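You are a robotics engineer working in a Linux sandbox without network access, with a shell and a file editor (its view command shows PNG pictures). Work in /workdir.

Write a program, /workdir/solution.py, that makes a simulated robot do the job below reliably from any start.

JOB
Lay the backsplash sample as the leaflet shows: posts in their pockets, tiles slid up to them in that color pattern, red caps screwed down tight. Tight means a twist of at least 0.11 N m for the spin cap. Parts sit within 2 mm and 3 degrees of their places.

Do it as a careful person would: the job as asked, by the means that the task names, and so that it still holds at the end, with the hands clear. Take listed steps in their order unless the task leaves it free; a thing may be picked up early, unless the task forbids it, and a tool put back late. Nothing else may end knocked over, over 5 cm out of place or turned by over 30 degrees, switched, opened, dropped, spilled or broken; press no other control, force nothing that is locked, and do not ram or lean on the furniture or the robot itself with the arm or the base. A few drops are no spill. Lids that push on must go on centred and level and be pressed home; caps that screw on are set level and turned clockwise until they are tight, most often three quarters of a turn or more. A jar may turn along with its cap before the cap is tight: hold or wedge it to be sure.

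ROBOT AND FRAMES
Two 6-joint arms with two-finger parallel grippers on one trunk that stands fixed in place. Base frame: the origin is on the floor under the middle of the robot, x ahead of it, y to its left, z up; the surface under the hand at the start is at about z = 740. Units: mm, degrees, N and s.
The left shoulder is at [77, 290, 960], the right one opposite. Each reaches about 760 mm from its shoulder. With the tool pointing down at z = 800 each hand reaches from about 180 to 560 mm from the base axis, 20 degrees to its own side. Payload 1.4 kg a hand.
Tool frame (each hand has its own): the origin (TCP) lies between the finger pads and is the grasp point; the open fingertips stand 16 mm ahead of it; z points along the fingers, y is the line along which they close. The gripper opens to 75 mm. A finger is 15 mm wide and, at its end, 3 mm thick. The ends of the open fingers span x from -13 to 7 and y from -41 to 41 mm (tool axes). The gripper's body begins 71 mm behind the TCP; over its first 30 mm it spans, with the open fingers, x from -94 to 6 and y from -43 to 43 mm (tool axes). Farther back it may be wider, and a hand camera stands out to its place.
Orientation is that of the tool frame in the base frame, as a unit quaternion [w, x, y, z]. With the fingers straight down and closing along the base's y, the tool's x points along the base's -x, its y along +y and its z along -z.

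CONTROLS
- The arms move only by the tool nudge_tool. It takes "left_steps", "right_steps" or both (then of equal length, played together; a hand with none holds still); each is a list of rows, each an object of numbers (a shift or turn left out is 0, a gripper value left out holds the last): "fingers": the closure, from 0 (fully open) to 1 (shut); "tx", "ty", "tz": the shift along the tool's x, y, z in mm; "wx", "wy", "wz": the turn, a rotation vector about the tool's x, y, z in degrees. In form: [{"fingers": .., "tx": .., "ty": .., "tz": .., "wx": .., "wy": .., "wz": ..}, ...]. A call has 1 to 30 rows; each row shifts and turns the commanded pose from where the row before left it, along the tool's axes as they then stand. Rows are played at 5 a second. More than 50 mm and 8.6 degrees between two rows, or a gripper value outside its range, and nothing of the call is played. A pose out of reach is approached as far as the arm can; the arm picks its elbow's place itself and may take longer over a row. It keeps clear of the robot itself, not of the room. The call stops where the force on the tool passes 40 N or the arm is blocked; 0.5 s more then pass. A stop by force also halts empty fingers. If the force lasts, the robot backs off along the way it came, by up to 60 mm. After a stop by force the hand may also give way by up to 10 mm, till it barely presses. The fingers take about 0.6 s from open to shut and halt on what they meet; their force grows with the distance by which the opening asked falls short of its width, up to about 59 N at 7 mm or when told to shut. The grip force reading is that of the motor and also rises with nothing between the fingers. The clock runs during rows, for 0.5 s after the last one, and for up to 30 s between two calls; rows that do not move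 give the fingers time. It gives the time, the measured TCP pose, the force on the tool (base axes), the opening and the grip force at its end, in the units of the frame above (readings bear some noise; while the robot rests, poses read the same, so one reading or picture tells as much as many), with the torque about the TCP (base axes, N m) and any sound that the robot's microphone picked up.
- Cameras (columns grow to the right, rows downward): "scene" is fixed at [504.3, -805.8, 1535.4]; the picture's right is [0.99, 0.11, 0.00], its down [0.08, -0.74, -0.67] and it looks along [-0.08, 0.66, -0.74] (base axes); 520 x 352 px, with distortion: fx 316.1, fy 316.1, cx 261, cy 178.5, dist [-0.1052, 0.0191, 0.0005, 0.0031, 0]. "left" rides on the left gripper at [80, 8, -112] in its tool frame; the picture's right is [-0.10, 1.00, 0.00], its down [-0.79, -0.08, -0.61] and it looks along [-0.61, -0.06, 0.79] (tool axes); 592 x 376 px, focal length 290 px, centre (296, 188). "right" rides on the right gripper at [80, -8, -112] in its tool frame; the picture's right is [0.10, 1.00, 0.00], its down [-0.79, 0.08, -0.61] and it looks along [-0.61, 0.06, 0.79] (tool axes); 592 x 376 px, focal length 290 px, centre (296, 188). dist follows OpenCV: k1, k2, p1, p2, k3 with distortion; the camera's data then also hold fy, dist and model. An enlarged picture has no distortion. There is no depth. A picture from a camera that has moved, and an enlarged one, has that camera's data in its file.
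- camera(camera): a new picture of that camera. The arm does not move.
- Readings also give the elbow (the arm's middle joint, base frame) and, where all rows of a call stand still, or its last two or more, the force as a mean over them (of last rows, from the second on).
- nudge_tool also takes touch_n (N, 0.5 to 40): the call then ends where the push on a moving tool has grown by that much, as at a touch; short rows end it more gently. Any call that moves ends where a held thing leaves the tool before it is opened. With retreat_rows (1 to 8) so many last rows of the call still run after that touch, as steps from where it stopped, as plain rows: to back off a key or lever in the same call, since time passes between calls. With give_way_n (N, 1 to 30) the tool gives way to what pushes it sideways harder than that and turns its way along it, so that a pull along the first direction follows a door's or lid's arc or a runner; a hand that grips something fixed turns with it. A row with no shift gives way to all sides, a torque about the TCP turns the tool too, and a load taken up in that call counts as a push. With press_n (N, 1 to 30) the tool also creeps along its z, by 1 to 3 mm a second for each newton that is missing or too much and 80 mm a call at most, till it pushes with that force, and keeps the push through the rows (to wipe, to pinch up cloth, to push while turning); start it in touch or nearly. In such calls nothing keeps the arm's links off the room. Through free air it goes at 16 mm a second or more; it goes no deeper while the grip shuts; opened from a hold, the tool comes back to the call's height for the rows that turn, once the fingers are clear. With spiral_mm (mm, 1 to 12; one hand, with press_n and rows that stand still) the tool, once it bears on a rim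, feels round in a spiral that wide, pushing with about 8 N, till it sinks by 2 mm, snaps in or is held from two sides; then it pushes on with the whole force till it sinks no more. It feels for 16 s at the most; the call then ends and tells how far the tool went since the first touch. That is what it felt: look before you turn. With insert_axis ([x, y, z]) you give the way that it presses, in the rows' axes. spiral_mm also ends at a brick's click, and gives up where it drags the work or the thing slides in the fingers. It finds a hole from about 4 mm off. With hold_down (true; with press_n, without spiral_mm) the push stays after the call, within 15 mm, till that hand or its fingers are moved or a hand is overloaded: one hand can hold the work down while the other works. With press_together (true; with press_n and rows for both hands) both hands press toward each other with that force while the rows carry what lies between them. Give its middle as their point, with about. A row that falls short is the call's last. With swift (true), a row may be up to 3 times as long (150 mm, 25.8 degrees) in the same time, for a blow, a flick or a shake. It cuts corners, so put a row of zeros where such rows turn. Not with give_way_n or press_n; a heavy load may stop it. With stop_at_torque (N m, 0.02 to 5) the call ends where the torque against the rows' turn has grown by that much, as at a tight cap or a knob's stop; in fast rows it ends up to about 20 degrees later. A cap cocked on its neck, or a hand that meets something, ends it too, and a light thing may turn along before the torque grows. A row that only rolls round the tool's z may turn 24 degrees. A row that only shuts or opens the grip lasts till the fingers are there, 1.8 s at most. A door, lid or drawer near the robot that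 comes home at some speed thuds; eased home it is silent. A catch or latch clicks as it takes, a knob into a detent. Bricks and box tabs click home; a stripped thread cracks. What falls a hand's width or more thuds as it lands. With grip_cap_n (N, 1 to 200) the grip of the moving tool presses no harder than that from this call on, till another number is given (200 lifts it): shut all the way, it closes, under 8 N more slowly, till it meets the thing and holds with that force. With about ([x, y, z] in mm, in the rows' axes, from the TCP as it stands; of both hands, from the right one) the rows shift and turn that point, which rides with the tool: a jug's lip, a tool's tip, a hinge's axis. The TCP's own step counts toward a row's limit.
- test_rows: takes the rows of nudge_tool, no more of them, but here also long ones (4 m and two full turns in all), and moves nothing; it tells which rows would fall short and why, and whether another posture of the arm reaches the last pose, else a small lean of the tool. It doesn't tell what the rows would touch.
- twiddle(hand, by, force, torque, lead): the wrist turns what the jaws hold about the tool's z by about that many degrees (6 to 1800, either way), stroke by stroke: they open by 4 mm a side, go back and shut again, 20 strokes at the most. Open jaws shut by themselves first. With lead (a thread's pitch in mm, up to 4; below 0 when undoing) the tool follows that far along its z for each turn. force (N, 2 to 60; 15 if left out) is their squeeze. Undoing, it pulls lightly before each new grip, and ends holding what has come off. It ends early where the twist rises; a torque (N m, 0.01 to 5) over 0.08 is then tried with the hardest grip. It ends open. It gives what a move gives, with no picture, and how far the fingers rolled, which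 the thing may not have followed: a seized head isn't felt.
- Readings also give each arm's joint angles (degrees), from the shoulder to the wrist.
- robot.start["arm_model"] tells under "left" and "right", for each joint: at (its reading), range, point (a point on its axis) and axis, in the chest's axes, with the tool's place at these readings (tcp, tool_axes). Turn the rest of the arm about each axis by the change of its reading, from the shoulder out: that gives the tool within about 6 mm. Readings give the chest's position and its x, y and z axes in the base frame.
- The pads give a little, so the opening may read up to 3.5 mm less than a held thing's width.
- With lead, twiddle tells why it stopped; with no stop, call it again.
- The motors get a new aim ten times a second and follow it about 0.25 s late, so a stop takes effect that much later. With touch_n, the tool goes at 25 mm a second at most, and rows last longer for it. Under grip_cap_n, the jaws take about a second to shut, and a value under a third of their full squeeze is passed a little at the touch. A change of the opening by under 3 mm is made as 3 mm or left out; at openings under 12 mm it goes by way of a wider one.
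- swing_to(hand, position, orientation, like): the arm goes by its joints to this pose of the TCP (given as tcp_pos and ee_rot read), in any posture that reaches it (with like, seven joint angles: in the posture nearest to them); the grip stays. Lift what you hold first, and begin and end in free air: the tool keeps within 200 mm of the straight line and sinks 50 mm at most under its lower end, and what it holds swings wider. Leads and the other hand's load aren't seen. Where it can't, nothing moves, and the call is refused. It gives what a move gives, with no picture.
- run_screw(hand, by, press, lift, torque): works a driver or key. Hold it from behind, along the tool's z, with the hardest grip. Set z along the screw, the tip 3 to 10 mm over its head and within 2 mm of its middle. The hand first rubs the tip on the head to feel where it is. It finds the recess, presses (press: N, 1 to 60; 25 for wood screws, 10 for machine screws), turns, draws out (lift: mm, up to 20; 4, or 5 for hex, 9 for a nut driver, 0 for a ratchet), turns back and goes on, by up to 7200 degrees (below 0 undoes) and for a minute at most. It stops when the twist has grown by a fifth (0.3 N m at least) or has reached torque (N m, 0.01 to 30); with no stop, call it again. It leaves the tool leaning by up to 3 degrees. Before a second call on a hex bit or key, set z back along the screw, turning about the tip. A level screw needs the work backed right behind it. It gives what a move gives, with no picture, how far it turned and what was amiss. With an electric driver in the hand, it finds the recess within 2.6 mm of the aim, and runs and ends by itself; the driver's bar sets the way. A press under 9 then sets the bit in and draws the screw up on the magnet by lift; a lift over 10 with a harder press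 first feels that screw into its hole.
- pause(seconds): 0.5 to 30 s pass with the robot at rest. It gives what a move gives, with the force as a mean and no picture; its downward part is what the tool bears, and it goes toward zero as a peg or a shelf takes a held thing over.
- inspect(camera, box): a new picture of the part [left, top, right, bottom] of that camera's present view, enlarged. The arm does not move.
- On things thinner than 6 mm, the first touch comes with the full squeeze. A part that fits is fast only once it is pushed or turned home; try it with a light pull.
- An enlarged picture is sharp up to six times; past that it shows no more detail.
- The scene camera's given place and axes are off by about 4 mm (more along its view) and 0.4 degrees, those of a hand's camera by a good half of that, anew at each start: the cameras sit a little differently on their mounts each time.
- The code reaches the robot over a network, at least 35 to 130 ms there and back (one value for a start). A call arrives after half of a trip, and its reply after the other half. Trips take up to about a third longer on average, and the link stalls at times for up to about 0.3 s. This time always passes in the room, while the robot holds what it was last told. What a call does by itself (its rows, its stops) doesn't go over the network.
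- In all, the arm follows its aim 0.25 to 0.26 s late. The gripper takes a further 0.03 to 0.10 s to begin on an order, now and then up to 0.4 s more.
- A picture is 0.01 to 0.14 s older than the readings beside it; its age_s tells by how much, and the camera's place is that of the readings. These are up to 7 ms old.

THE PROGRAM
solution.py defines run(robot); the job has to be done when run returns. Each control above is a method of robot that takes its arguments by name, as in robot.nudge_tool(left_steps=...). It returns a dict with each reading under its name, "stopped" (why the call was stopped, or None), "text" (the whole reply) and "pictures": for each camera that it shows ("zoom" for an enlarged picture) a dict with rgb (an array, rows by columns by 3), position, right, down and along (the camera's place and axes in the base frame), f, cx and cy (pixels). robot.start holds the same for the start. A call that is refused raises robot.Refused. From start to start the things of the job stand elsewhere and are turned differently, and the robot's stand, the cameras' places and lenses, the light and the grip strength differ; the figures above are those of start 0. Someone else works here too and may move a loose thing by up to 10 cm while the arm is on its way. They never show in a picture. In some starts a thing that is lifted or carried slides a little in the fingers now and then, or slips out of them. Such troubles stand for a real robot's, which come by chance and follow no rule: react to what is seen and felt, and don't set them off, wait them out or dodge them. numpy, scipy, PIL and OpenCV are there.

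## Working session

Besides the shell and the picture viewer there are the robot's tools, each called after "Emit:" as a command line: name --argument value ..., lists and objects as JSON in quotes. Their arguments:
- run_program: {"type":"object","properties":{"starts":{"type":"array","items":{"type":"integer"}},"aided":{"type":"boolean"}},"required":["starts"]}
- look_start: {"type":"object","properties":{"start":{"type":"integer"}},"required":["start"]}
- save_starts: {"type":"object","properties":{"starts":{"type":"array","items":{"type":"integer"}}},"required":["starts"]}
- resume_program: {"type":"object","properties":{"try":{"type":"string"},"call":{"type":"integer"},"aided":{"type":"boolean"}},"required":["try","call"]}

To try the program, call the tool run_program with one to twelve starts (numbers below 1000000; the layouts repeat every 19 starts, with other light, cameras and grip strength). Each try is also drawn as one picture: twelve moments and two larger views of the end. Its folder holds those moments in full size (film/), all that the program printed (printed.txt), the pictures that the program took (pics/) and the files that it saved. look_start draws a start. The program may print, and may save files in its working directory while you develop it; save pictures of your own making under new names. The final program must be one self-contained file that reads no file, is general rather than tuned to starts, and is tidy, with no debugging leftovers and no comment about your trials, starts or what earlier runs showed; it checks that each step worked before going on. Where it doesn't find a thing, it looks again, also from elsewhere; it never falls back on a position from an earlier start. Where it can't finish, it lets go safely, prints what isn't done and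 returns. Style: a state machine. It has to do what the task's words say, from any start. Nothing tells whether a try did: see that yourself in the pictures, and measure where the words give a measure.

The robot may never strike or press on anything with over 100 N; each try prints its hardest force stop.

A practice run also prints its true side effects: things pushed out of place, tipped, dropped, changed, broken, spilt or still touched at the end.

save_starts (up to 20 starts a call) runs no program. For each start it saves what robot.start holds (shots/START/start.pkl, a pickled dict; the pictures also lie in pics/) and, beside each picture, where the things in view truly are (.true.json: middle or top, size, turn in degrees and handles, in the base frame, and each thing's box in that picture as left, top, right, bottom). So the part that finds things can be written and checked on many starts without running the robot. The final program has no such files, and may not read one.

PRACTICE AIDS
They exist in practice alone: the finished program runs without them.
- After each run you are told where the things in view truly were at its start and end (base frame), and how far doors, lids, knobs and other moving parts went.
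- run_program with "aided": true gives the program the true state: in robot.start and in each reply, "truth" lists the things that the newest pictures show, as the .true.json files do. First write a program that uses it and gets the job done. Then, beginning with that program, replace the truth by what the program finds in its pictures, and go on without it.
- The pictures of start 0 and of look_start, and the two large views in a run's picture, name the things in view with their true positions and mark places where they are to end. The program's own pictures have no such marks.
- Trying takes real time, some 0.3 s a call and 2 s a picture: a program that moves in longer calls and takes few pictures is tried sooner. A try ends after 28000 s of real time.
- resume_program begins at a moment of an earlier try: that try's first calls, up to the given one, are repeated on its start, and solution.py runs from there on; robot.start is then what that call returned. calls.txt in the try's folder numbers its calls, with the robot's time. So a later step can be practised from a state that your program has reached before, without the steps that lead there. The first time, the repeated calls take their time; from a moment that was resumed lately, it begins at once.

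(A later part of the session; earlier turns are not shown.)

```bash
cd /workdir; cat parts/e_plan.py
```

```text
# ---------------------------------------------------------------- what goes where, and by which grip

ROW_HOME, ROW_ENTRY = 26.4, 48.4
THREAD_START, THREAD_PITCH = 17., 3.
MARGIN_SPOTS = [(x, side) for x in (-130, -70, 0, 70, 130) for side in (-1, 1)]


@dataclass(frozen=True)
class Slot:
    """A place on the board, whose label lies at -y. Row 1 is the rear row and row -1 the front one."""
    kind: str
    x: float
    row: int = 0

    @property
    def home(self):
        return shift(self.x, self.row * ROW_HOME, {'post': -POCKET_DEPTH, 'cap': TILE_HEIGHT}.get(self.kind, 0.))

    def __str__(self):
        return f"{('', 'rear ', 'front ')[self.row]}{('middle', 'right', 'left')[int(np.sign(self.x))]} {self.kind}"


STAGES = [
    [Slot('post', -PITCH), Slot('post', PITCH)],
    [Slot('green long tile', -PITCH, 1), Slot('white long tile', PITCH, 1)],
    [Slot('white half tile', -1.5 * PITCH, -1), Slot('green long tile', 0., -1), Slot('blue half tile', 1.5 * PITCH, -1)],
    [Slot('cap', -PITCH), Slot('cap', PITCH)],
]
SLOTS = [slot for stage in STAGES for slot in stage]


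@dataclass(frozen=True)
class Handling:
    """The fingers' gaps before, in and after a grip, its force, and the turns that leave the thing looking the same."""
    opening: float
    width: float
    release: float
    force: float
    spins: tuple


def handling(kind):
    if kind == 'post':
        return Handling(32., 9.5, 28., 35., (0, 180))
    if kind == 'cap':
        return Handling(44., 26.5, 44., 24., tuple(range(0, 360, 45)))
    return Handling(62., 49., 59., 40., (0, 180))


@lru_cache(None)
def surface(kind):
    """Points that cover the tops of a thing's solids."""
    points = []
    for solid in SHAPES[kind].solids:
        low, high = solid.min(0), solid.max(0)
        axes = [np.linspace(low[k], high[k], int((high[k] - low[k]) / 3) + 2) for k in (0, 1)]
        points += [(x, y, high[2]) for x in axes[0] for y in axes[1] if np.hypot(x, y) <= norm(solid[:, :2]).max() + 0.1]
    return np.array(points)


@dataclass(eq=False)
class Thing:
    """A thing as it is known.

    Credit tells how well the pictures bear it out, and clear whether one of them showed most of its outline.
    Failures are the tool's poses at tries that went wrong.
    """
    kind: str
    pose: np.ndarray
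    credit: float = np.inf
    clear: bool = True
    failures: list = field(default_factory=list)

    @property
    def solids(self):
        return [apply(self.pose, solid) for solid in SHAPES[self.kind].solids]

    @property
    def corners(self):
        return np.concatenate(self.solids)

    @property
    def points(self):
        return apply(self.pose, surface(self.kind))

    def overlaps(self, other):
        def within(a, b):
            x, y, z = abs(apply(inv(a.pose), b.pose[:3, 3]))
            return x < SHAPES[a.kind].size[0] / 2 + 8 and y < SHAPES[a.kind].size[1] / 2 + 8 and z < 25
        return within(self, other) or within(other, self)


def solids_of(things):
    return [solid for thing in things for solid in thing.solids]


def points_of(things):
    return np.concatenate([thing.points for thing in things] + [np.zeros((0, 3))])


@lru_cache(None)
def gripper_hulls(gap):
    camera = block(50, 56, -150, -100) + (90, 0, 0)
    pieces = gripper_solids(gap) + [camera]
    return [ConvexHull(piece).equations for piece in pieces], np.concatenate(pieces[-2:])


def crowding(T, gap, obstacles):
    """A cost for the gripper at T coming close to these points, or to the table with its body."""
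    hulls, body = gripper_hulls(gap)
    if apply(T, body)[:, 2].min() < BOARD_TOP + 18:
        return np.inf
    near = apply(inv(T), obstacles[norm(obstacles - T[:3, 3]) < 170])
    if not len(near):
        return 0.
    room = min((near @ planes[:, :3].T + planes[:, 3]).max(1).min() for planes in hulls)
    return max(4 - room, 0.) if room > 0 else np.inf


def strain(arm, T, comfort=1.):
    """A cost for the arm's posture at T. It jumps where the room to the nearest limit is less than the comfort asked."""
    q = arm.joints_for(T, 2.)
    if q is None:
        return np.inf
    room = min((np.minimum(q - JOINT_LOW, JOINT_HIGH - q).min() - 2) / 4, (q[2] - 27) / 11,
               (apart(T @ arm.mount, frame(p=arm_root(arm.hand))) - 90) / 40,
               (room_from_stand(forward(arm.hand, q)) - 3 - arm.caution) / 7)
    if room < 0.15:
        return np.inf
    cost = max(55 - q[2], 0) / 12 + max(abs(q[5]) - 85, 0) / 20 + max(abs(q[4]) - 40, 0) / 20
    return cost + (room < comfort) * (10 + 20 * (comfort - room))


def fingertips(gap):
    """Points along the edges of the fingers' lowest parts, in the tool frame."""
    pieces = gripper_solids(gap)[0:4:2]
    return np.concatenate([piece[:4] + s * (piece[4:] - piece[:4]) for piece in pieces for s in np.linspace(0, 0.6, 17)])


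def cap_grip(pitch):
    return tool_pose((0, 0, 23), 0, pitch) @ shift(1.5, 0, -6)


@lru_cache(None)
def grips(kind):
    """The poses of the tool, in a thing's frame, in which it can be held, each with a cost."""
    if kind == 'cap':
        return [(cap_grip(pitch), abs(pitch) / 12) for pitch in (0, -10, -18, -25, 12, 22)]
    if kind == 'post':
        return [(tool_pose((0, 0, 31), yaw, pitch) @ shift(3, 0, 0), abs(pitch) / 12)
                for yaw in range(0, 180, 15) for pitch in (0, -10, -18, -25, 12, 22)]
    offsets = (10, 28, 45, -12, -30, -45) if 'long' in kind else (0, 15, -15)
    found = []
    for pitch, offset in itertools.product((0, 9, 17, 24, -10, -18), offsets):
        tips = apply(tool_pose((0, 0, 0), 0, pitch), fingertips(TILE_WIDTH))
        lift = 1.5 - tips[:, 2].min()
        middle = tips[tips[:, 2] + lift < TILE_HEIGHT, 0].mean()
        found.append((tool_pose((-offset - middle, 0, lift), 0, pitch), abs(pitch) / 15 + abs(offset - offsets[0]) / 35))
    return found


def ways_in(slot):
    """Paths into a slot, as a thing's poses on the board from hovering to resting, each with a cost.

    Posts and tiles go in tilted and short of their places, and are then pushed up to the pocket's corner or the rib.
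    """
    if slot.kind == 'cap':
        return [([shift(slot.x, 0, 36), shift(slot.x, 0, 9)], 0.)]
    ways = []
    if slot.kind == 'post':
        for i, j in itertools.product((-1, 1), repeat=2):
            corner = (i * FOOT[0] / 2, j * FOOT[1] / 2, 0)
            ways.append(([shift(slot.x + i * d, j * d, z) @ about(corner, turn(-j * tilt, i * tilt, 0))
                          for d, z, tilt in ((-2.5, 4, 5), (-2.5, -5.5, 5), (11, -5.5, 5), (10, -7.5, 0))], 0.))
        return ways
    half = SHAPES[slot.kind].size[0] / 2
    slope = 5. if 'long' in slot.kind else 9.
    leads = [-np.sign(slot.x)] if slot.x else (-1, 1)
    for lead, lean, nearer in itertools.product(leads, range(-15, 16, 3), (0, 8)):
        corner = (lead * half, -np.sign(lean) * TILE_WIDTH / 2, 0)
        steps = ((-5, 8, slope), (-5, -6, slope), (8, -6, slope), (6, -3.5, 0), (2, -2.5, 0))
        ways.append(([shift(slot.x + lead * d, slot.row * (ROW_ENTRY - nearer), z)
                      @ about(corner, turn(y=lead * tilt) @ turn(x=lean)) for d, z, tilt in steps], abs(lean) / 2 + nearer))
    return ways


def ways_aside(kind, spot):
    """The path to a spot on the board's free margin, where a thing can change hands."""
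    x, side = spot
    place = shift(x, side * 90) if kind.endswith('tile') else flat(x, side * 80, 0, 90)
    return [([shift(z=8) @ place, shift(z=-3) @ place], abs(x) / 200)]


def screened(arm, T, thing):
    """Whether the robot's stand hides some of a thing from the camera, with the tool hovering over T."""
    x, _, z = apply(T, arm.mount[:3, 3]) + 28 * UP
    return x + (thing.pose[0, 3] - 30 - x) * (z - STAND_TOP) / (z - thing.pose[2, 3]) < STAND_FRONT


def best_take(arm, thing, grip, obstacles, comfort=1.):
    """The cost of taking a thing by a grip, and the best of the thing's like poses for it."""
    manner = handling(thing.kind)
    options = []
    for spin in manner.spins:
        pose = thing.pose @ turn(z=spin)
        T = pose @ grip
        cost = strain(arm, T, comfort) + 6 * sum(norm(twist(inv(T) @ failure)[3:]) < 25 for failure in thing.failures)
        if cost < np.inf:
            cost += crowding(T, manner.opening, obstacles) + 20 * screened(arm, T, thing)
        options.append((cost, pose))
    return min(options, key=lambda option: option[0])


def best_put(arm, kind, grip, board, ways, obstacles, comfort=1.):
    """The cost of putting a held thing down on one of these ways, and the best of them."""
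    manner = handling(kind)
    best = (np.inf, None)
    for (way, cost), spin in itertools.product(sorted(ways, key=lambda w: w[1]), manner.spins):
        hovering, resting = (board @ pose @ turn(z=spin) @ grip for pose in (way[0], way[-1]))
        if cost < best[0]:
            cost += max(strain(arm, hovering, comfort), strain(arm, resting, comfort))
        if cost < best[0]:
            cost += crowding(shift(z=3) @ resting, manner.release, obstacles)
        if cost < best[0]:
            best = (cost, [pose @ turn(z=spin) for pose in way])
    return best


@dataclass
class Route:
    """The next move of a thing on its way to a slot: along one of these ways, or drawn nearer by so many mm."""
    cost: float
    thing: Thing
    slot: Slot
    arm: Arm = None
    grip: np.ndarray = None
    ways: list = None
    aside: bool = False
    draw: float = 0.


def toward_robot(tile):
    """A frame at the foot of a tile's far side, with x along the way to the robot."""
    spin = -90 if tile.pose[0, 1] > 0 else 90
    return levelled(tile.pose, tile.pose[2, 3]) @ turn(z=spin) @ shift(-TILE_WIDTH / 2)


def find_route(arms, thing, slot, board, others, vacated):
    """The cheapest way to bring a thing to its slot: directly, by the margin, or after drawing it nearer.

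    A tile is only drawn as far as other tiles have lain, which shows that the rails go on.
    """
    kind = thing.kind
    obstacles = points_of(others)
    options = [(arm, grip, cost) for arm in arms for grip, cost in grips(kind)]
    entry = ways_in(slot)
    beside = points_of([other for other in others if kind != 'cap' or other.kind != 'post'])

    def takes(item):
        return np.array([cost + best_take(arm, item, grip, obstacles)[0] for arm, grip, cost in options])

    def puts(ways, points):
        return np.array([best_put(arm, kind, grip, board, ways, points)[0] for arm, grip, _ in options])

    finish = puts(entry, beside)
    legs = [(finish, entry)]
    if (takes(thing) + finish).min() > 4:
        for spot in MARGIN_SPOTS:
            ways = ways_aside(kind, spot)
            resting = Thing(kind, board @ shift(z=3) @ ways[0][0][-1])
            if apart(resting.pose, thing.pose) > 25 and not any(resting.overlaps(other) for other in others):
                legs.append((puts(ways, obstacles) + 5 + (takes(resting) + finish).min(), ways))

    def cheapest(item):
        start = takes(item)
        totals, ways = min(((start + costs, ways) for costs, ways in legs), key=lambda leg: leg[0].min())
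        return Route(totals.min(), thing, slot, *options[totals.argmin()][:2], ways, ways is not entry)

    routes = [cheapest(thing)]
    if kind.endswith('tile') and routes[0].cost > 4 and apart(thing.pose, board) > 220:
        face = toward_robot(thing)
        rails = max([x for x, y, _ in apply(inv(face), np.reshape(vacated, (-1, 3))) if abs(y) < 35 and x < 220] + [25.])
        for length in np.arange(15., min(rails, 110), 15.):
            moved = Thing(kind, shift(*face[:3, 0] * length) @ thing.pose)
            if len(obstacles) and norm(obstacles[:, None, :2] - moved.points[None, ::2, :2]).min() < 10:
                break
            routes.append(Route(cheapest(moved).cost + 3 + length / 40, thing, slot, draw=length))
    return min(routes, key=lambda route: route.cost)


def find_shove(arms, at_work, face, length, obstacles):
    """An arm, a gap and the tool's pose at first touch, to push an upright face along the x axis of its frame."""
    best = (np.inf, None)
    for yaw, pitch, side in itertools.product((0, 90, 180, 270), (0, 12, 22, -12, -22, -32), range(-40, 41, 8)):
        gap = 0. if yaw % 180 else 30.
        if (gap and side) or np.hypot(pitch, side) > 43:
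            continue
        T = tool_pose((0, 0, 0), yaw, pitch, side)
        tips = apply(T, fingertips(gap))
        tips[:, 2] -= (lift := tips[:, 2].min() - max(2.5 - np.hypot(pitch, side) / 15, 0.5))
        low = tips[tips[:, 2] < TILE_HEIGHT]
        overhang = low[:, 0].max() - low[low[:, 2] < 4, 0].max()
        touch = face @ shift(-low[:, 0].max(), -low[:, 1].mean(), -lift) @ T
        way = face[:3, 0]
        for arm in arms:
            cost = (abs(pitch) + abs(side)) / 14 + overhang / 2 + gap / 60 + 2 * (arm is not at_work)
            for T in (shift(*-11 * way) @ touch, shift(*length * way) @ touch):
                cost += strain(arm, T, 0.4) if cost < best[0] else 0
                cost += crowding(T, gap, obstacles) if cost < best[0] else 0
            if cost < best[0]:
                best = (cost, (arm, gap, touch))
    if best[1] is None:
        raise Setback('neither arm can push the tile')
    return best[1]


def find_strokes(arms, at_work, centre):
    """An arm, a grip, and the yaws between which it can turn a cap that stands here."""
    best = (np.inf, None)
    for arm, (grip, cost) in itertools.product(arms, grips('cap')):
        yaws = np.arange(-200, 201, 10)
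        costs = np.array([strain(arm, centre @ turn(z=yaw) @ grip, 1.4) for yaw in yaws])
        for span in (6, 9, 12, 18):
            for first in range(len(yaws) - span):
                total = cost + costs[first:first + span + 1].max() + 36 / span + 1.5 * (arm is not at_work)
                if total < best[0]:
                    best = (total, (arm, grip, yaws[first + span], yaws[first]))
    if best[1] is None:
        raise Setback('neither arm can turn the cap')
    return best[1]


def find_vantage(arms, at_work, thing, height, across=False):
    """An arm, a gap and a pose of the tool, this far above a thing, from which the camera sees its outline.

    A view across the thing's length shows best where its ends lie.
    """
    outline = thing.points[abs(surface(thing.kind)[:, :2] / np.array(SHAPES[thing.kind].size)).max(1) > 0.47]
    best = (np.inf, None)
    for arm, gap in itertools.product(arms, (0., FULL_GAP)):
        for yaw, pitch, back in itertools.product(range(0, 360, 30), (0, -15), (-10, 35, 70, 110, 160)):
            T = levelled(thing.pose, thing.pose[2, 3]) @ turn(z=yaw) @ tool_pose((-back, 0, height), 0, pitch)
            cost = back / 100 - pitch / 40 + 3 * (arm is not at_work) + across * abs(wrap(yaw - 90, 180)) / 12
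            if cost < best[0]:
                cost += strain(arm, T, 0.4)
            if cost < best[0]:
                cost += 8 * (1 - arm.in_sight(T, gap, outline).mean()) + abs(arm.joints_for(T) - arm.q).max() / 100
            if cost < best[0]:
                best = (cost, (arm, gap, T))
    if best[1] is None:
        raise Setback(f'neither hand can look at the {thing.kind}')
    return best[1]
```

```bash
cd /workdir; sed -n 1,300p parts/f_job.py
```

```text
# ---------------------------------------------------------------- the job

CRUISE, LOOKOUT = 836., 960.
VIEWPOINTS = [
    ('left', 290, 40, 0, 10), ('left', 260, 220, 0, 12), ('left', 260, 400, 0, 12),
    ('right', 260, -540, 0, 12), ('right', 260, -360, 0, 12), ('right', 290, -170, 0, 10),
    ('right', 430, -150, 0, -3), ('right', 430, -450, 0, -3), ('right', 330, -430, -70, 8), ('right', 350, -250, 70, 8),
    ('left', 350, 200, -70, 8), ('left', 420, 100, 0, -3), ('left', 430, 300, 0, -3), ('left', 330, 300, 70, 8),
]
FIRST_ROUND = 6
PATIENCE = 16
TIGHT, IDLE_TWIST, BEARING = 0.22, 0.09, 5.
SHIFTED, MENDS = 1.2, 2


class State(Enum):
    SURVEY = auto()
    PLAN = auto()
    APPROACH = auto()
    DRAW_NEARER = auto()
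    GRASP = auto()
    PUT = auto()
    PUT_BACK = auto()
    CHECK = auto()
    SLIDE = auto()
    SCREW = auto()
    REVIEW = auto()
    MEND = auto()
    RECOVER = auto()
    FINISH = auto()


@dataclass
class Spinner:
    """An arm that can turn the cap at this point, clockwise from the first yaw to the last.

    While it holds the cap it bears down on it, so that the post is never drawn out of its pocket.
    """
    arm: Arm
    grip: np.ndarray
    first: float
    last: float
    point: np.ndarray

    def at(self, yaw, depth):
        return flat(*self.point - depth * UP, yaw) @ self.grip

    def take(self, yaw, depth=0.):
        manner = handling('cap')
        self.arm.reach(self.at(yaw, depth), 1.5, 10)
        self.arm.grip(manner.force, self.at(yaw, depth + BEARING))
        if abs(self.arm.gap - manner.width) > 3:
            raise Setback(f'the fingers closed to {self.arm.gap} mm on the cap')

    def roll(self, start, end, depth=0.):
        """Turns the hand about the cap's axis, and gives the twist that it meets."""
        yaws = np.linspace(start, end, int(np.ceil(abs(end - start) / 7.5)) + 1)[1:]
        self.arm.glide([self.at(yaw, depth) for yaw in yaws], 24)
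        return self.arm.reply[self.arm.hand + '_moment'][2]

    def let_go(self):
        self.arm.release(handling('cap').opening)


class Job:
    """The state machine: each state is the method of its name, and gives the next one."""

    def __init__(self, robot):
        self.robot, self.calibration = robot, Calibration()
        self.arms = [Arm(robot, hand, self.calibration) for hand in SIDE]
        self.arm, self.parked = self.arms[0], {self.arms[1]}
        self.sightings, self.vacated, self.placed, self.done = [], [], {}, set()
        self.route = self.held = self.grip = self.origin = self.focus = None
        self.tries, self.fumbles, self.shifted = 0, 0, []
        self.slides, self.misfits, self.mends = Counter(), Counter(), Counter()

    def run(self):
        state = State.SURVEY
        while state:
            try:
                state = getattr(self, state.name.lower())()
            except (Setback, self.robot.Refused) as trouble:
                print(f'Setback in {state.name}: {trouble}.')
                self.tries += 1
                state = State.RECOVER if self.tries < PATIENCE else State.FINISH

    # -- what is known

    @property
    def board(self):
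        return self.calibration.board

    def on_board(self, but=None):
        return [Thing(slot.kind, self.board @ pose) for slot, pose in self.placed.items() if slot != but]

    def loose(self):
        """The sightings that are believed: the best borne out, as many as are needed, and none inside another."""
        room = Counter(slot.kind for slot in SLOTS if slot not in self.placed)
        kept = []
        for thing in sorted(self.sightings, key=lambda t: -t.credit / 4 ** (len(t.failures) + (not t.clear))):
            if room[thing.kind] > 0 and not any(thing.overlaps(other) for other in kept):
                kept.append(thing)
                room[thing.kind] -= 1
        return kept

    def others(self, thing=None):
        return [other for other in self.loose() if other is not thing] + self.on_board()

    def open_slots(self):
        stage = next((stage for stage in STAGES if not self.done.issuperset(stage)), [])
        return [slot for slot in stage if slot not in self.done]

    def missing(self, clearly=False):
        """The things of the kinds needed next that have not been seen, or not clearly."""
        kinds = {slot.kind for slot in self.open_slots() if slot not in self.placed}
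        needed = Counter(slot.kind for slot in SLOTS if slot.kind in kinds and slot not in self.placed)
        return needed - Counter(thing.kind for thing in self.loose() if thing.clear or not clearly)

    def forget(self, thing):
        self.sightings = [other for other in self.sightings if not other.overlaps(thing)]

    # -- looking

    def note(self, view, within=np.inf):
        """Notes the loose things that a picture shows, and gives those sightings."""
        fresh = []
        for kind, result in find_parts(view, {slot.kind for slot in SLOTS if slot not in self.placed}):
            pose = result.pose if kind.endswith('tile') else levelled(result.pose, result.pose[2, 3])
            clear = result.good(0.88, 1.3 * sum(SHAPES[kind].size))
            thing = Thing(kind, pose, result.support ** 4 * result.length, clear)
            hidden = any(thing.overlaps(other) and result.pose[2, 3] < other.pose[2, 3] + 5 for other in self.on_board())
            if result.support < 0.8 or hidden or apart(result.pose, view.camera) > within:
                continue
            known = next((t for t in self.sightings if t.kind == kind and apart(t.pose, thing.pose) < 28), None)
            if known is None:
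                self.sightings.append(thing)
            else:
                known.pose = thing.pose if within < np.inf or thing.credit > known.credit / 2 else known.pose
                known.credit, known.clear = known.credit + thing.credit, known.clear or clear
            fresh.append(known or thing)
        return fresh

    def track(self, thing, spread, covers=(), also=(), support=0.65):
        """Measures a thing in an enlarged picture, near its pose or these others. Gives None where it is at none."""
        shape, guesses = SHAPES[thing.kind], [thing.pose, *also]
        view = self.arm.zoom(np.concatenate([Thing(thing.kind, guess).corners for guess in guesses]), 8.)
        mask = view.hidden(solids_of(covers))
        fits = [fit(shape, view, guess, spread, reaches, mask)
                for guess in guesses for reaches in ((2.5, 1.5, 1), (4, 2.5, 1.5, 1), (8, 6, 4, 2.5, 1.5, 1))]
        fits = [result for result in fits if result.good(support, 0.4 * sum(shape.size))]
        return max(fits, key=lambda result: result.merit).pose if fits else None

    def locate_board(self, also=()):
        """The board's pose as the hand at work sees it from where it is."""
        view, shape = self.arm.look(), SHAPES['board']
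        mask = view.hidden(solids_of(self.others() + list(also)))
        result = fit(shape, view, self.board, (6, 6, 6, 2, 2, 2), (8, 4, 2, 1), mask)
        if result.support < 0.8:
            wide = fit(shape, view, self.board, (12, 12, 8, 2, 2, 3), (18, 12, 8, 4, 2, 1), mask)
            result = wide if wide.support > result.support + 0.15 else result
        if result.good(0.7, 200):
            self.calibration.update(view, result)
        elif 0 < result.support < 0.45:
            self.calibration.knows_board = False
            raise Setback('the board is not where it was')
        return fit(shape, view, self.board, (3, 3, 3, 0.7, 0.7, 0.5), (3, 1.5, 1), mask).pose

    def measure(self, slot, also=(), across=False):
        """Looks at the thing in a slot, as last known or at these poses. Gives its pose on the board, or None."""
        for height in (62., 90.):
            thing = Thing(slot.kind, self.board @ self.placed[slot])
            arm, gap, T = find_vantage(self.arms, self.arm, thing, height, across)
            self.use(arm).travel(T, T[2, 3], gap)
            board = self.locate_board()
            tall = [other for other in self.on_board(but=slot) if other.kind in ('post', 'cap') and slot.row]
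            thing.pose = board @ self.placed[slot]
            pose = self.track(thing, (3, 4, 2, 3, 3, 3), tall, [board @ other for other in also], 0.75)
            if pose is not None:
                return inv(board) @ pose
        return None

    def grounded(self, tile):
        """A tile's pose on the board, moved along the line of sight, which is least sure, to the board's level."""
        eye = apply(inv(self.board) @ self.arm.pose, self.arm.mount[:3, 3])
        top = apply(tile, TILE_HEIGHT * UP)
        return shift(*(top - eye) * (TILE_HEIGHT - top[2]) / (top[2] - eye[2])) @ tile

    def standoff(self, slot):
        """How far a laid tile stands off its place, away from the posts. A doubtful one is seen from a second side."""
        offsets = []
        for across in (False, True):
            pose = self.measure(slot, [shift(y=3 * slot.row) @ slot.home], across)
            if pose is not None:
                offsets.append(slot.row * self.grounded(pose)[1, 3] - ROW_HOME)
            if offsets and offsets[0] < SHIFTED / 2:
                break
        return np.mean(offsets) if offsets else 0.

    # -- moving

    def use(self, arm):
        """Takes this arm for the work, with the other one out of its way."""
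        for other in self.arms:
            if other is not arm:
                self.park(other)
        self.arm = arm
        self.parked.discard(arm)
        return arm

    def park(self, arm):
        if arm not in self.parked:
            self.arm, side = arm, SIDE[arm.hand]
            arm.travel(tool_pose((270, 460 * side, LOOKOUT - 20), 20 * side), 880.)
            self.parked.add(arm)

    def shove(self, face, length, obstacles, relocate):
        """Pushes a tile's face with the fingertips. relocate gives the face as it is seen from just above it."""
        arm, gap, touch = find_shove(self.arms, self.arm, face, length, obstacles)
        touch = inv(face) @ touch
        self.use(arm).travel(arm.raised(face @ shift(-10) @ touch, (face @ touch)[2, 3] + 20), CRUISE - 15, gap)
        face = relocate()
        arm.reach(face @ shift(-10, 0, 12) @ touch, 3.)
        arm.reach(face @ shift(-10) @ touch, 1.5, 6)
        for lift in (0., 2., 4., 6.):  # Fingertips that drag on the board stay behind, and are lifted.
            goal = face @ shift(length, 0, lift) @ touch
            arm.glide([goal], 6)
            if arm.miss(goal)[:3] @ face[:3, 0] < 8.5 or arm.reply[arm.hand + '_wrist_force'][2] < 2:
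                break
        arm.glide([face @ shift(length - 16, 0, lift + 3) @ touch], 8)
        arm.rise(arm.pose[2, 3] + 35)

    def push_for(self, slot):
        """The face, the length and the obstacles of the push that slides a tile up to the posts."""
        y = self.placed[slot][1, 3]
        face = flat(slot.x, y + slot.row * TILE_WIDTH / 2, 0, -90 * slot.row)
        return self.board @ face, abs(y) - ROW_HOME + 10, points_of(self.loose() + self.on_board(but=slot))

    def push_home(self, slot):
        face, length, obstacles = self.push_for(slot)
        on_board = inv(self.board) @ face
        self.shove(face, length, obstacles, lambda: self.locate_board() @ on_board)
        self.placed[slot] = slot.home
        self.slides[slot] += 1

    def over_cap(self, slot):
        """Brings a hand over a cap that is on its post, and lines it up."""
        centre = flat(*apply(self.board, slot.home[:3, 3] + 5 * UP), 0)
        arm, grip, first, last = find_strokes(self.arms, self.arm, centre)
        hover = flat(*apply(self.board, (slot.x, 0, self.placed[slot][2, 3] + 24)), first) @ grip
        self.use(arm).travel(hover, CRUISE, handling('cap').opening)
        pose = self.track(Thing('cap', self.locate_board() @ self.placed[slot]), (3, 3, 2, 2, 2, 3))
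        if pose is None:
            raise Setback('the cap is not on its post')
        return Spinner(arm, grip, first, last, pose[:3, 3])

    # -- the states

    def survey(self):
        """Looks over the table until the board and the things that are needed next are known."""
        first = not self.sightings and not self.placed
        thorough = first or any(thing.failures for thing in self.loose())
        viewpoints = list(VIEWPOINTS)
        if self.focus is not None:
            x, y = self.focus[:2, 3]
            viewpoints.sort(key=lambda v: np.hypot(v[1] + 100 - x, v[2] - y))
        views = []
        for number, (hand, x, y, yaw, pitch) in enumerate(viewpoints, 1):
            arm = self.use(next(arm for arm in self.arms if arm.hand == hand))
            if not arm.mount_known:
                arm.find_mount(arm.first_view)
            arm.travel(tool_pose((x, y, LOOKOUT), yaw, pitch), 900., 0. if arm.mount_known else FULL_GAP)
            views.append(arm.look())
            if not arm.mount_known:
                arm.find_mount(views[-1])
            if first or not self.calibration.knows_board:
                result = find_board(views[-1])
                if result:
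                    self.calibration.update(views[-1], result)
            if self.calibration.knows_board and (number >= FIRST_ROUND or not thorough):
                for view in views:
                    view.arm.find_cast(view, self.board, solids_of(self.on_board()))
                while views:
                    self.note(views.pop())
                if not self.missing(clearly=True):
                    break
        if self.calibration.knows_board and not self.missing():
            return State.PLAN
        print('Not found:', ', '.join(self.missing()) if self.calibration.knows_board else 'the board')
        return State.FINISH

    def plan(self):
        """Chooses the next slot in the leaflet's order, the thing for it, and the way there."""
        slots = self.open_slots()
        self.tries += 1
        if not slots or self.tries > PATIENCE:
            return State.FINISH
        if self.missing() or not self.calibration.knows_board:
            return State.SURVEY
```

```bash
cd /workdir; sed -n 301,600p parts/f_job.py
```

```text
        for slot in slots:
            if slot in self.placed:
                self.route = Route(0., None, slot)
                return State.CHECK
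        turn_of = lambda thing: (apart(thing.pose, self.board) > 220, thing.pose[0, 3])
        things = sorted(self.loose(), key=turn_of)
        if slots[0].row:
            pairings = [[(next(thing for thing in things if thing.kind == slot.kind), slot) for slot in slots]]
        else:
            alike = [thing for thing in things if thing.kind == slots[0].kind]
            pairings = [list(zip(order, slots)) for order in itertools.permutations(alike)]
        plans = [[find_route(self.arms, thing, slot, self.board, self.others(thing), self.vacated)
                  for thing, slot in pairing] for pairing in pairings]
        routes = [route for route in min(plans, key=lambda plan: sum(min(route.cost, 99) for route in plan))
                  if route.cost < np.inf]
        if not routes:
            for route in plans[0]:
                self.forget(route.thing)
            raise Setback(f'there is no way to bring a {slots[0].kind} to its place')
        self.route = min(routes, key=lambda route: turn_of(route.thing))
        return State.APPROACH

    def approach(self):
        """Goes over the chosen thing and sees whether it is still there."""
        route, thing = self.route, self.route.thing
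        if route.draw:
            arm, gap, T = find_vantage(self.arms, self.arm, thing, CRUISE - thing.pose[2, 3])
        else:
            arm, gap = route.arm, handling(thing.kind).opening
            T = arm.raised(best_take(arm, thing, route.grip, points_of(self.others(thing)))[1] @ route.grip, CRUISE)
        self.use(arm).travel(T, CRUISE, gap)
        before, view = thing.pose, arm.look()
        if thing not in self.note(view, 280.):
            result = refine(thing.kind, view, before, before[2, 3])
            if not result.good(0.68, 0.5 * sum(SHAPES[thing.kind].size)):
                print(f'No {thing.kind} is where it was seen.')
                self.sightings.remove(thing)
                self.focus = before
                return State.PLAN
            thing.pose = result.pose if thing.kind.endswith('tile') else levelled(result.pose, result.pose[2, 3])
        if tilt_of(before) > 6 and apart(thing.pose, before) < 8:
            thing.pose = before
        turned = 0. if thing.kind == 'cap' else abs(wrap(yaw_of(thing.pose) - yaw_of(before), 180))
        if apart(thing.pose, before) > 22 or turned > 12:
            return State.PLAN
        if thing.kind == 'cap':
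            thing.pose = thing.pose @ turn(z=yaw_of(before) - yaw_of(thing.pose))
        return State.DRAW_NEARER if route.draw else State.GRASP

    def draw_nearer(self):
        """Slides a tile that is out of reach along its rails toward the robot."""
        tile, length = self.route.thing, self.route.draw

        def relocate():
            pose = self.track(tile, (5, 5, 4, 1.5, 1.5, 4))
            if pose is None:
                raise Setback(f'the {tile.kind} is not where it was seen')
            tile.pose = pose
            return shift(z=-2) @ toward_robot(tile)

        self.shove(toward_robot(tile), length + 1, points_of(self.others(tile)), relocate)
        self.forget(tile)
        self.sightings.append(Thing(tile.kind, shift(*toward_robot(tile)[:3, 0] * length) @ tile.pose, tile.credit))
        return State.PLAN

    def grasp(self):
        """Lines the hand up with the chosen thing from close by, comes down along the thing's axis and grips it."""
        arm, thing, grip = self.arm, self.route.thing, self.route.grip
        manner, tile = handling(thing.kind), thing.kind.endswith('tile')
        for _ in range(4):
            cost, before = best_take(arm, thing, grip, points_of(self.others(thing)), 0.2)
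            if cost == np.inf:
                return State.PLAN
            thing.pose = before
            hover = arm.raised(before @ shift(z=24 if tile else 28) @ grip, TABLE)
            if norm(arm.miss(hover)[3:]) > 60:
                arm.travel(hover, CRUISE)
            arm.reach(hover, 2.5)
            spread = (5, 5, 4, 1.5, 1.5, 4) if tile else (5, 5, 4, 7, 7, 6)
            pose = self.track(thing, spread, support=0.86 if thing.kind == 'post' else 0.65)
            if pose is None:
                raise Setback(f'the {thing.kind} is not where it was seen')
            thing.pose = pose if tile or tilt_of(pose) > 6 else levelled(pose, pose[2, 3])
            if apart(thing.pose, before) < 5 and tilt_of(inv(before) @ thing.pose) < 5:
                break
        if not tile:
            arm.reach(thing.pose @ shift(z=20) @ grip, 2., 8)
        arm.reach(thing.pose @ grip, 1., 8)
        arm.grip(manner.force)
        if abs(arm.gap - manner.width) > 4:
            raise Setback(f'the fingers closed to {arm.gap} mm on the {thing.kind}')
        self.held, self.grip, self.origin, self.fumbles = thing, inv(thing.pose) @ arm.pose, thing.pose, 0
        if thing.kind.endswith('tile'):
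            self.vacated.append(thing.pose[:3, 3])
        self.forget(thing)
        return State.PUT

    def in_hand(self):
        """Measures how the held thing sits between the fingers."""
        arm, thing = self.arm, self.held
        thing.pose = arm.pose @ inv(self.grip)
        spread = (4, 2, 3, 0.6, 3, 1.5) if thing.kind.endswith('tile') else (4, 4, 4, 4, 4, 4)
        pose = self.track(thing, spread) if abs(arm.gap - handling(thing.kind).width) < 5 else None
        if pose is None:
            raise Setback(f'the {thing.kind} is not in the hand as it was taken')
        thing.pose, self.grip = pose, inv(pose) @ arm.pose

    def put(self):
        """Carries the held thing to its slot, or to the board's margin, and lets it go there."""
        arm, thing, route = self.arm, self.held, self.route
        obstacles = points_of([other for other in self.others() if thing.kind != 'cap' or other.kind != 'post'])
        way = best_put(arm, thing.kind, self.grip, self.board, route.ways, obstacles, 0.4)[1]
        if way is None:
            raise Setback(f'the {thing.kind} cannot be put down in this grip')
        hover = self.board @ way[0] @ self.grip
        arm.travel(arm.raised(hover, hover[2, 3] + 22), CRUISE)
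        for attempt in range(5):
            self.in_hand()
            board = self.locate_board([thing])
            miss = twist(inv(board @ way[0]) @ thing.pose)
            if attempt and norm(miss[:2]) < 1.5 and abs(miss[2]) < 2.5 and norm(miss[3:]) < 1.5:
                break
            arm.reach(board @ way[0] @ self.grip, 0.9, 8)
        arm.glide([board @ pose @ self.grip for pose in way[1:]], 3)
        if thing.kind == 'cap' and not route.aside:
            self.feel_for_stem(board @ way[-1])
        rest = arm.pose @ inv(self.grip)
        arm.release(handling(thing.kind).release)
        self.held = None
        if route.aside:
            self.sightings.append(Thing(thing.kind, levelled(rest, BOARD_TOP), thing.credit))
        else:
            slot = route.slot
            height = THREAD_START if slot.kind == 'cap' else slot.home[2, 3]
            self.placed[slot] = shift(slot.x, abs(slot.row) * way[-1][1, 3], height)
        arm.rise(arm.pose[2, 3] + 30)
        return State.PLAN if route.aside else State.CHECK

    def put_back(self):
        """Sets the held thing down where it was taken."""
        arm, thing = self.arm, self.held
        resting = self.origin @ self.grip
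        arm.travel(arm.raised(resting, resting[2, 3] + 20), CRUISE)
        arm.glide([shift(z=-3) @ resting], 4)
        arm.release(handling(thing.kind).release)
        self.held = None
        self.sightings.append(Thing(thing.kind, self.origin, thing.credit))
        arm.rise(arm.pose[2, 3] + 30)
        return State.PLAN

    def feel_for_stem(self, pressed):
        """Circles with a cap that has landed on the stem's tip, until it slides down."""
        arm = self.arm
        for radius in (3., 5., 7., None):
            if (arm.pose @ inv(self.grip))[2, 3] < pressed[2, 3] + 15:
                return
            if radius:
                arm.glide([pressed @ shift(*point) @ self.grip for point in circle(radius, 8, 10)] + [pressed @ self.grip],
                          6)
        raise Setback('the cap does not go over the stem')

    def check(self):
        """Sees whether the thing that was let go sits in its slot; if not, it counts as loose again."""
        slot = self.route.slot
        at_entry = bool(slot.row) and not self.slides[slot]
        lane = [shift(slot.x, slot.row * y) for y in np.linspace(ROW_HOME, ROW_ENTRY, 4) if slot.row]
        lane += [shift(x) @ self.placed[slot] for x in (-16, -8, 8, 16) if at_entry]
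        pose = self.measure(slot, lane, across=at_entry)
        if pose is not None:
            self.placed[slot] = self.grounded(pose) if slot.row else pose
            (dx, dy), dz = self.placed[slot][:2, 3] - slot.home[:2, 3], pose[2, 3] - slot.home[2, 3]
            yaw, tilt = abs(wrap(yaw_of(pose), 180)), tilt_of(pose)
            if slot.kind == 'cap' and np.hypot(dx, dy) < 5 and dz < 14:
                return State.SCREW
            if slot.kind == 'post' and max(abs(dx), abs(dy)) < 2 and dz < 1.6 and tilt < 3 and yaw < 3:
                return self.tick(slot)
            if slot.row and yaw < 3 and tilt < 6 and abs(dx) + max(dz, 0) < (3 + self.misfits[slot] if at_entry else 7):
                return self.tick(slot) if slot.row * dy < 0.7 + 0.5 * min(self.slides[slot], 6) else State.SLIDE
            self.sightings.append(Thing(slot.kind, self.board @ pose, 1e4))
        self.focus = self.board @ self.placed.pop(slot)
        self.slides[slot], self.misfits[slot] = 0, self.misfits[slot] + 1
        print(f'The {slot} does not sit as it should.')
        return State.PLAN

    def tick(self, slot):
        print(f'The {slot} is in place.')
        self.done.add(slot)
        self.tries = 0
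        return State.PLAN

    def slide(self):
        """Pushes a tile along its lane up to the posts."""
        self.tries += 1
        if self.tries > PATIENCE:
            return State.FINISH
        self.push_home(self.route.slot)
        return State.CHECK

    def screw(self):
        """Turns a cap down stroke by stroke until the twist shows that it is tight."""
        slot = self.route.slot
        spinner = self.over_cap(slot)
        to_go = max(self.placed[slot][2, 3] - TILE_HEIGHT, 0) / THREAD_PITCH * 360
        turned, depth, tight, free = 0., 0., False, [IDLE_TWIST]
        while not tight and turned < to_go + 720:
            yaw = spinner.first
            if turned:
                spinner.roll(spinner.last, yaw, depth)
            spinner.take(yaw, depth)
            while yaw > spinner.last and not tight:
                step = min(yaw - spinner.last, 60 if turned + 60 < to_go - 300 else 15)
                moment = spinner.roll(yaw, yaw - step, depth + BEARING)
                yaw, turned = yaw - step, turned + step
                depth = min(turned, to_go) / 360 * THREAD_PITCH
                tight = moment > TIGHT + min(np.median(free), IDLE_TWIST)
                free.append(moment)
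            spinner.let_go()
        self.arm.rise(self.arm.pose[2, 3] + 30)
        self.placed[slot] = slot.home
        pose = self.measure(slot, [shift(z=4.5) @ slot.home, shift(z=9) @ slot.home])
        if tight and pose is not None and pose[2, 3] < TILE_HEIGHT + 3.8:
            return State.REVIEW
        raise Setback('the cap is not down tight')

    def review(self):
        """Sees whether turning a cap has shifted any of the tiles that it alone holds."""
        cap = self.route.slot
        holders = lambda tile: [slot for slot in self.done | {cap} if slot.kind == 'cap' and abs(slot.x - tile.x) < 100]
        self.shifted = []
        for tile in (slot for slot in SLOTS if slot.row and holders(slot) == [cap]):
            standoff = self.standoff(tile)
            self.placed[tile] = shift(y=tile.row * standoff) @ tile.home
            if standoff > SHIFTED + 0.2 * self.mends[tile]:
                print(f'The {tile} stands {standoff:.1f} mm off.')
                self.shifted += [tile] * (self.mends[tile] < MENDS)
        return State.MEND if self.shifted else self.tick(cap)

    def mend(self):
        """Eases a cap off and slides the shifted tiles back; the cap is then tightened anew."""
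        self.mends.update(self.shifted)
        for tile in self.shifted:
            find_shove(self.arms, self.arm, *self.push_for(tile))
        spinner = self.over_cap(self.route.slot)
        start = max(spinner.first - 75, spinner.last)
        spinner.roll(spinner.first, start, -24)
        spinner.take(start)
        spinner.roll(start, spinner.first, BEARING)
        spinner.let_go()
        self.arm.rise(self.arm.pose[2, 3] + 30)
        for tile in self.shifted:
            self.push_home(tile)
        return State.CHECK

    def recover(self):
        """Frees the hand, finds out what it still holds, and takes the work up again."""
        arm = self.arm
        arm.play([], rest=3)
        wanted = self.route.thing if self.route and self.route.thing in self.sightings else None
        if wanted:
            wanted.failures.append(arm.pose)
        lost = self.held and abs(arm.gap - handling(self.held.kind).width) > 5
        if lost:
            print(f'The {self.held.kind} has left the hand.')
            self.held, self.focus = None, arm.pose
        if not self.held and arm.gap > 4:
            arm.release(min(arm.gap + 10, FULL_GAP))
        arm.rise(CRUISE)
        self.fumbles += 1
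        if self.held:
            return State.PUT if self.fumbles < 3 else State.PUT_BACK
        if wanted and len(wanted.failures) % 2 == 0:
            self.focus = wanted.pose
            return State.SURVEY
        return State.SURVEY if lost else State.PLAN

    def finish(self):
        """Lets go of what is held, clears the hands and tells what is not done."""
        try:
            if self.held:
                self.put_back()
            for arm in (self.arm, *self.arms):
                self.park(arm)
        except (Setback, self.robot.Refused) as trouble:
            print(f'The hands may not be clear: {trouble}.')
        left = [str(slot) for slot in SLOTS if slot not in self.done]
        print('Not done: ' + ', '.join(left) + '.' if left else 'The sample is laid and both caps are tight.')


def run(robot):
    Job(robot).run()
```

```bash
cd /workdir; cat parts/z_dev.py; ls runs | tail -30; cat tmp/ov.py; ls runs/034_start178 | head -30
```

```text
# ---- development harness
import pickle, os, sys, time, traceback, copy
np.set_printoptions(precision=1, suppress=True, linewidth=200)
LOGF = []
class Spy:
    def __init__(s, robot):
        s.robot = robot; s.start = robot.start; s.Refused = robot.Refused; s.log = []; s.t = robot.start.get('t', 0); s.n = 0
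    def __getattr__(s, name):
        if name.startswith('__'): raise AttributeError(name)
        def f(**k):
            s.n += 1
            r = getattr(s.robot, name)(**k); s.t = r.get('t', s.t)
            s.log.append(dict(n=s.n, name=name, args=k, r={a: b for a, b in r.items() if a != 'pictures'}))
            extra = {a: b for a, b in r.items() if not a.startswith(('left', 'right', 'chest')) and a not in ('t', 'text', 'pictures', 'truth', 'stopped')}
            extra = {a: b for a, b in extra.items() if name == 'nudge_tool' or name == 'swing_to'}
            extra.update({a: b for a, b in r.items() if 'out of reach' in a})
            if extra or r.get('stopped'): say('!!', name, extra, r.get('stopped'))
            return r
        return f
    def __reduce__(s): return (get_spy, ())
def get_spy(): return SPY
FITS = []
_fit = fit
def fit(shape, v, guess, spread, reaches, mask):
    r = _fit(shape, v, guess, spread, reaches, mask)
    kind = [k for k, s in SHAPES.items() if s is shape]
    FITS.append(dict(kind=kind[0] if kind else None, guess=guess, spread=spread, reaches=reaches, res=r.__dict__,
                     views=[dict(n=v.n, hand=v.arm.hand, q=v.q, gap=v.gap, tool=v.tool, mount=v.arm.mount.copy(), f=v.f)]))
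    return r
_view_init = View.__init__
def _vi(self, picture, arm):
    _view_init(self, picture, arm); self.n = SPY.n
    cv2.imwrite('v%03d.png' % self.n if self.n else 'v000%s.png' % arm.hand, np.asarray(picture['rgb'])[:, :, ::-1])
    VIEWS[self.n] = dict(f=self.f, centre=self.centre, hand=arm.hand, q=self.q, gap=self.gap, tool=self.tool, mount=arm.mount.copy())
View.__init__ = _vi
VIEWS = {}; MOVES = []; SNAPS = {}
_glide = Arm.glide
def _gl(self, poses, *a, **k):
    q0 = self.q; _glide(self, poses, *a, **k)
    MOVES.append(dict(n=SPY.n, hand=self.hand, q0=q0, q=self.q, goal=self.joints_for(poses[-1]), cmd=inverse(self.hand, self.aim), miss=self.miss(poses[-1]), learn=True, bias=self.bias.copy()))
Arm.glide = _gl
def say(*a): LOGF.append(' '.join(['[%d %.0fs]' % (SPY.n, SPY.t)] + ['%.2f' % x if isinstance(x, float) else str(x) for x in a]))
_print = print
def print(*a):
    say('>>', *a)
    if 'is in place' not in str(a[0]): _print('[%d]' % SPY.n, *a)
def lastfit(): r = FITS[-1]['res']; return 's%.2f l%.0f' % (r['support'], r['length'])
def wrapm(name, after=None, before=None):
    old = getattr(Job, name)
    def f(self, *a, **k):
        if before: before(self, *a)
        r = old(self, *a, **k)
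        if after: after(self, r, *a)
        return r
    setattr(Job, name, f)
def dumps(job):
    def enc(o):
        if isinstance(o, Arm): return ('Arm', o.hand)
        if isinstance(o, (Thing, Route, Slot)): return (type(o).__name__, id(o), {k: enc(v) for k, v in o.__dict__.items()})
        if isinstance(o, (list, set)): return (type(o).__name__, [enc(x) for x in o])
        if isinstance(o, Counter): return ('Counter', [(enc(k), v) for k, v in o.items()])
        if isinstance(o, dict): return ('dict', [(enc(k), enc(v)) for k, v in o.items()])
        return ('raw', copy.deepcopy(o))
    return dict(job={k: enc(v) for k, v in job.__dict__.items() if k not in ('robot', 'calibration', 'arms', 'survey')}, cal=copy.deepcopy(job.calibration.__dict__),
                arms=[copy.deepcopy({k: v for k, v in a.__dict__.items() if k not in ('robot', 'calibration', 'first_view', 'blind')}) for a in job.arms],
                pic=[(a.first_view.f, a.first_view.centre) for a in job.arms])
def loads(S, robot):
    job = Job.__new__(Job); job.robot = robot; job.calibration = Calibration(); job.calibration.__dict__.update(S['cal']); job.arms = []; seen = {}
    for d, (f, c) in zip(S['arms'], S['pic']):
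        a = Arm.__new__(Arm); a.__dict__.update(d); a.robot, a.calibration, a.blind = robot, job.calibration, {}
        a.first_view = View(dict(rgb=np.zeros((376, 592, 3), np.uint8), f=f, cx=c[0], cy=c[1]), a); job.arms.append(a)
    def dec(e):
        if e[0] == 'Arm': return [a for a in job.arms if a.hand == e[1]][0]
        if e[0] in ('Thing', 'Route', 'Slot'):
            if e[1] not in seen: seen[e[1]] = globals()[e[0]](**{k: dec(v) for k, v in e[2].items()})
            return seen[e[1]]
        if e[0] in ('list', 'set'): return {'list': list, 'set': set}[e[0]](dec(x) for x in e[1])
        if e[0] == 'Counter': return Counter({dec(k): v for k, v in e[1]})
        if e[0] == 'dict': return {dec(k): dec(v) for k, v in e[1]}
        return e[1]
    job.__dict__.update({k: dec(v) for k, v in S['job'].items()})
    return job
for st in State:
    def bef(self, st=st):
        SNAPS.setdefault(SPY.n, (st.name, dumps(self)))
        if st is not State.PLAN: say(st.name, self.arm.hand)
    wrapm(st.name.lower(), before=bef)
def descr(job, r):
    ro = job.route
    if r is State.APPROACH:
        g = ro.grip
        say('route', ro.slot, 'from', ro.thing.pose[:3, 3], 'cost', float(ro.cost), 'draw %d' % ro.draw if ro.draw else '%s grip %s pitch %.0f %s' % (ro.arm.hand, g[:3, 3], np.degrees(np.arcsin(g[2, 0])), 'ASIDE' * ro.aside))
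wrapm('plan', descr)
wrapm('survey', lambda j, r: say('board', j.board[:2, 3], yaw_of(j.board), [(t.kind[:7], *np.int32(t.pose[:3, 3]).tolist(), int(t.credit)) for t in j.loose()], 'rest', [(t.kind[:7], *np.int32(t.pose[:2, 3]).tolist(), int(t.credit)) for t in j.sightings if t not in j.loose()]))
wrapm('track', lambda j, r, t, *a: say(' track', t.kind[:7], None if r is None else twist(inv(t.pose) @ r), *['s%.2f l%.0f' % (f['res']['support'], f['res']['length']) for f in FITS[-12:] if f['views'][0]['n'] == SPY.n]))
wrapm('locate_board', lambda j, r, *a: say(' board', twist(inv(j.board) @ r), lastfit()))
wrapm('measure', lambda j, r, slot, *e: say(' MEASURE', slot, None if r is None else twist(inv(slot.home) @ r)))
wrapm('standoff', lambda j, r, slot: (say(' STANDOFF', slot, float(r)), OFFS.append('%.1f' % r)))
OFFS = []
if os.path.exists('/workdir/tmp/force_mend'):
    _so = Job.standoff
    def _forced(self, slot):
        r = _so(self, slot)
        return max(r, 1.3) if not self.mends[slot] and slot.x > 0 else r
    Job.standoff = _forced
_fs = find_shove
def find_shove(*a):
    r = _fs(*a); say(' shove', r[0].hand, r[1], 'tilt', 180 - tilt_of(r[2])); return r
_fk = find_strokes
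def find_strokes(*a):
    r = _fk(*a); say(' strokes', r[0].hand, 'tilt', 180 - tilt_of(r[1]), r[2], r[3]); return r
def dump():
    pickle.dump(dict(log=SPY.log, fits=FITS, views=VIEWS, moves=MOVES), open('log.pkl', 'wb')); pickle.dump(SNAPS, open('snaps.pkl', 'wb'))
    open('log.txt', 'w').write('\n'.join(LOGF) + '\n')
def report(truth):
    b = [t for t in truth if 'backer' in t['name']][0]; B = flat(*b['centre'][:2], BOARD_TOP, b['yaw']); out = []
    for t in truth:
        k = {'leveling post': 'post', 'spin cap': 'cap'}.get(t['name'], t['name'])
        if k not in SHAPES: continue
        p = apply(inv(B), t['centre']); s = min((s for s in SLOTS if s.kind == k), key=lambda s: norm(s.home[:2, 3] - p[:2]))
        out.append('%s %.1f %.1f z%.1f %s' % (str(s)[:14], *(p[:2] - s.home[:2, 3]), p[2], '' if k == 'cap' else 'y%.1f' % wrap(t['yaw'] - b['yaw'], 180)))
    say('TRUTH', '; '.join(out)); _print('; '.join(out)); _print('standoffs', *OFFS)
def run(robot):
    global SPY
    SPY = Spy(robot)
    try:
        if robot.start.get('t', 0) > 0.5:
            name, n = open('/workdir/tmp/resume.txt').read().split(); SPY.n = int(n)
            st, S = pickle.load(open(f'/workdir/runs/{name}/snaps.pkl', 'rb'))[int(n)]
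            job = loads(S, SPY); first = [getattr(job, st.lower())]; survey = job.survey
            job.survey = lambda: (first.pop() if first else survey)()
            if st == 'SURVEY': job.survey = survey
            job.run()
        else: Job(SPY).run()
        if 'truth' in robot.start: report(SPY.camera(camera='scene')['truth'])
    except Exception: say(traceback.format_exc()); traceback.print_exc(file=sys.stdout)
    finally: dump()
032_start157
032_start158
032_start159
032_start160
032_start161
032_start162
033_start163
033_start164
033_start165
033_start166
033_start167
033_start168
033_start169
033_start170
033_start171
033_start172
033_start173
033_start174
034_start175
034_start176
034_start177
034_start178
034_start179
034_start180
034_start181
034_start184
034_start186
034_start188
034_start189
034_start194
from off import *
out=[];run=None
for a in sys.argv[3:]:
    if 'start' in a: run=a;L=getlog(run)
    else:
        r=[int(x) for x in a.split('-')]
        out+=[overlay(run,n,L) for n in range(r[0],r[-1]+1) if n in L['views']]
mont(out,'/workdir/tmp/m.png',int(sys.argv[1]),float(sys.argv[2]))
calls.txt
film
film.png
log.pkl
log.txt
pics
printed.txt
snaps.pkl
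solution.py
v000left.png
v000right.png
v003.png
v006.png
v009.png
v014.png
v017.png
v020.png
v023.png
v026.png
v035.png
v036.png
v038.png
v039.png
v043.png
v044.png
v051.png
v052.png
v057.png
v060.png
v068.png
```

```bash
cd /workdir; grep -n -i -E "setback|left the hand|slip|stopped" runs/034_start178/log.txt | head; cat exp/drop.py
```

```text
85:[204 280s] !! nudge_tool {'stopped in row 12 (left hand)': 'the held thing left the tool; the commanded pose is now the measured one'} stopped in row 12 (left hand): the held thing left the tool; the commanded pose is now the measured one
86:[204 280s] >> Setback in PUT: the left arm was stopped: stopped in row 12 (left hand): the held thing left the tool; the commanded pose is now the measured one.
88:[205 282s] >> The white long tile has left the hand.
117:[262 367s] !! nudge_tool {'stopped in row 28 (right hand)': 'the held thing left the tool; the commanded pose is now the measured one'} stopped in row 28 (right hand): the held thing left the tool; the commanded pose is now the measured one
118:[262 367s] >> Setback in PUT: the right arm was stopped: stopped in row 28 (right hand): the held thing left the tool; the commanded pose is now the measured one.
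120:[263 368s] >> The blue half tile has left the hand.
127:[281 394s] !! nudge_tool {'stops so far': '1, the hardest at 40 N', 'stopped in row 1 (right hand)': 'the force on the tool passed its limit at 40 N (the readings are from after the stop); the commanded pose is now the measured one'} stopped in row 1 (right hand): the force on the tool passed its limit at 40 N (the readings are from after the stop); the commanded pose is now the measured one
128:[281 394s] >> Setback in GRASP: the right arm was stopped: stopped in row 1 (right hand): the force on the tool passed its limit at 40 N (the readings are from after the stop); the commanded pose is now the measured one.

RNG = np.random.default_rng(); ARMED = []; DROPS = Counter()
_put = Job.put
def _dput(self):
    if not DROPS[self.route.slot] and not self.fumbles and RNG.random() < 0.6:
        DROPS[self.route.slot] += 1; ARMED.append(self.held.kind)
    return _put(self)
Job.put = _dput
_play = Arm.play
def _dplay(self, path, gap=None, wait=0, rest=1, **options):
    if not ARMED: return _play(self, path, gap, wait, rest, **options)
    kind = ARMED.pop(); rows = []
    for q in path:
        goal = forward(self.hand, q); rows += rows_between(self.aim, goal); self.aim = goal
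    k = int(RNG.integers(4, max(5, min(len(rows) - 3, 27))))
    rows = rows[:k + 2]; rows[k] = dict(rows[k], fingers=float(np.clip(1 - (self.gap + 14) / FULL_GAP, 0, 1)))
    self.read(self.robot.nudge_tool(**{self.hand + '_steps': rows})); self.aim = read_pose(self.reply, self.hand)
    r = self.robot.camera(camera='scene')
    name = {'post': 'leveling post', 'cap': 'spin cap'}.get(kind, kind)
    t = min([t for t in r.get('truth', []) if t['name'] == name], key=lambda t: norm(np.array(t['centre'][:2]) - self.pose[:2, 3]), default=None)
    print('DROP', kind, 'row', k, 'of', len(path), 'tcp', np.int32(self.pose[:3, 3]), t and (t['centre'], t.get('size'), {a: b for a, b in t.items() if 'tilt' in a or 'tip' in a}))
    raise Setback('dropped on purpose')
Arm.play = _dplay
_pr2 = print
def print(*a):
    if 'on purpose' in str(a[0]) or 'left the hand' in str(a[0]): say('>>', *a)
    else: _pr2(*a)
_screw = Job.screw
def _noscrew(self):
    self.placed[self.route.slot] = shift(self.route.slot.x, 0, THREAD_START)
    return self.tick(self.route.slot)
Job.screw = _noscrew
```

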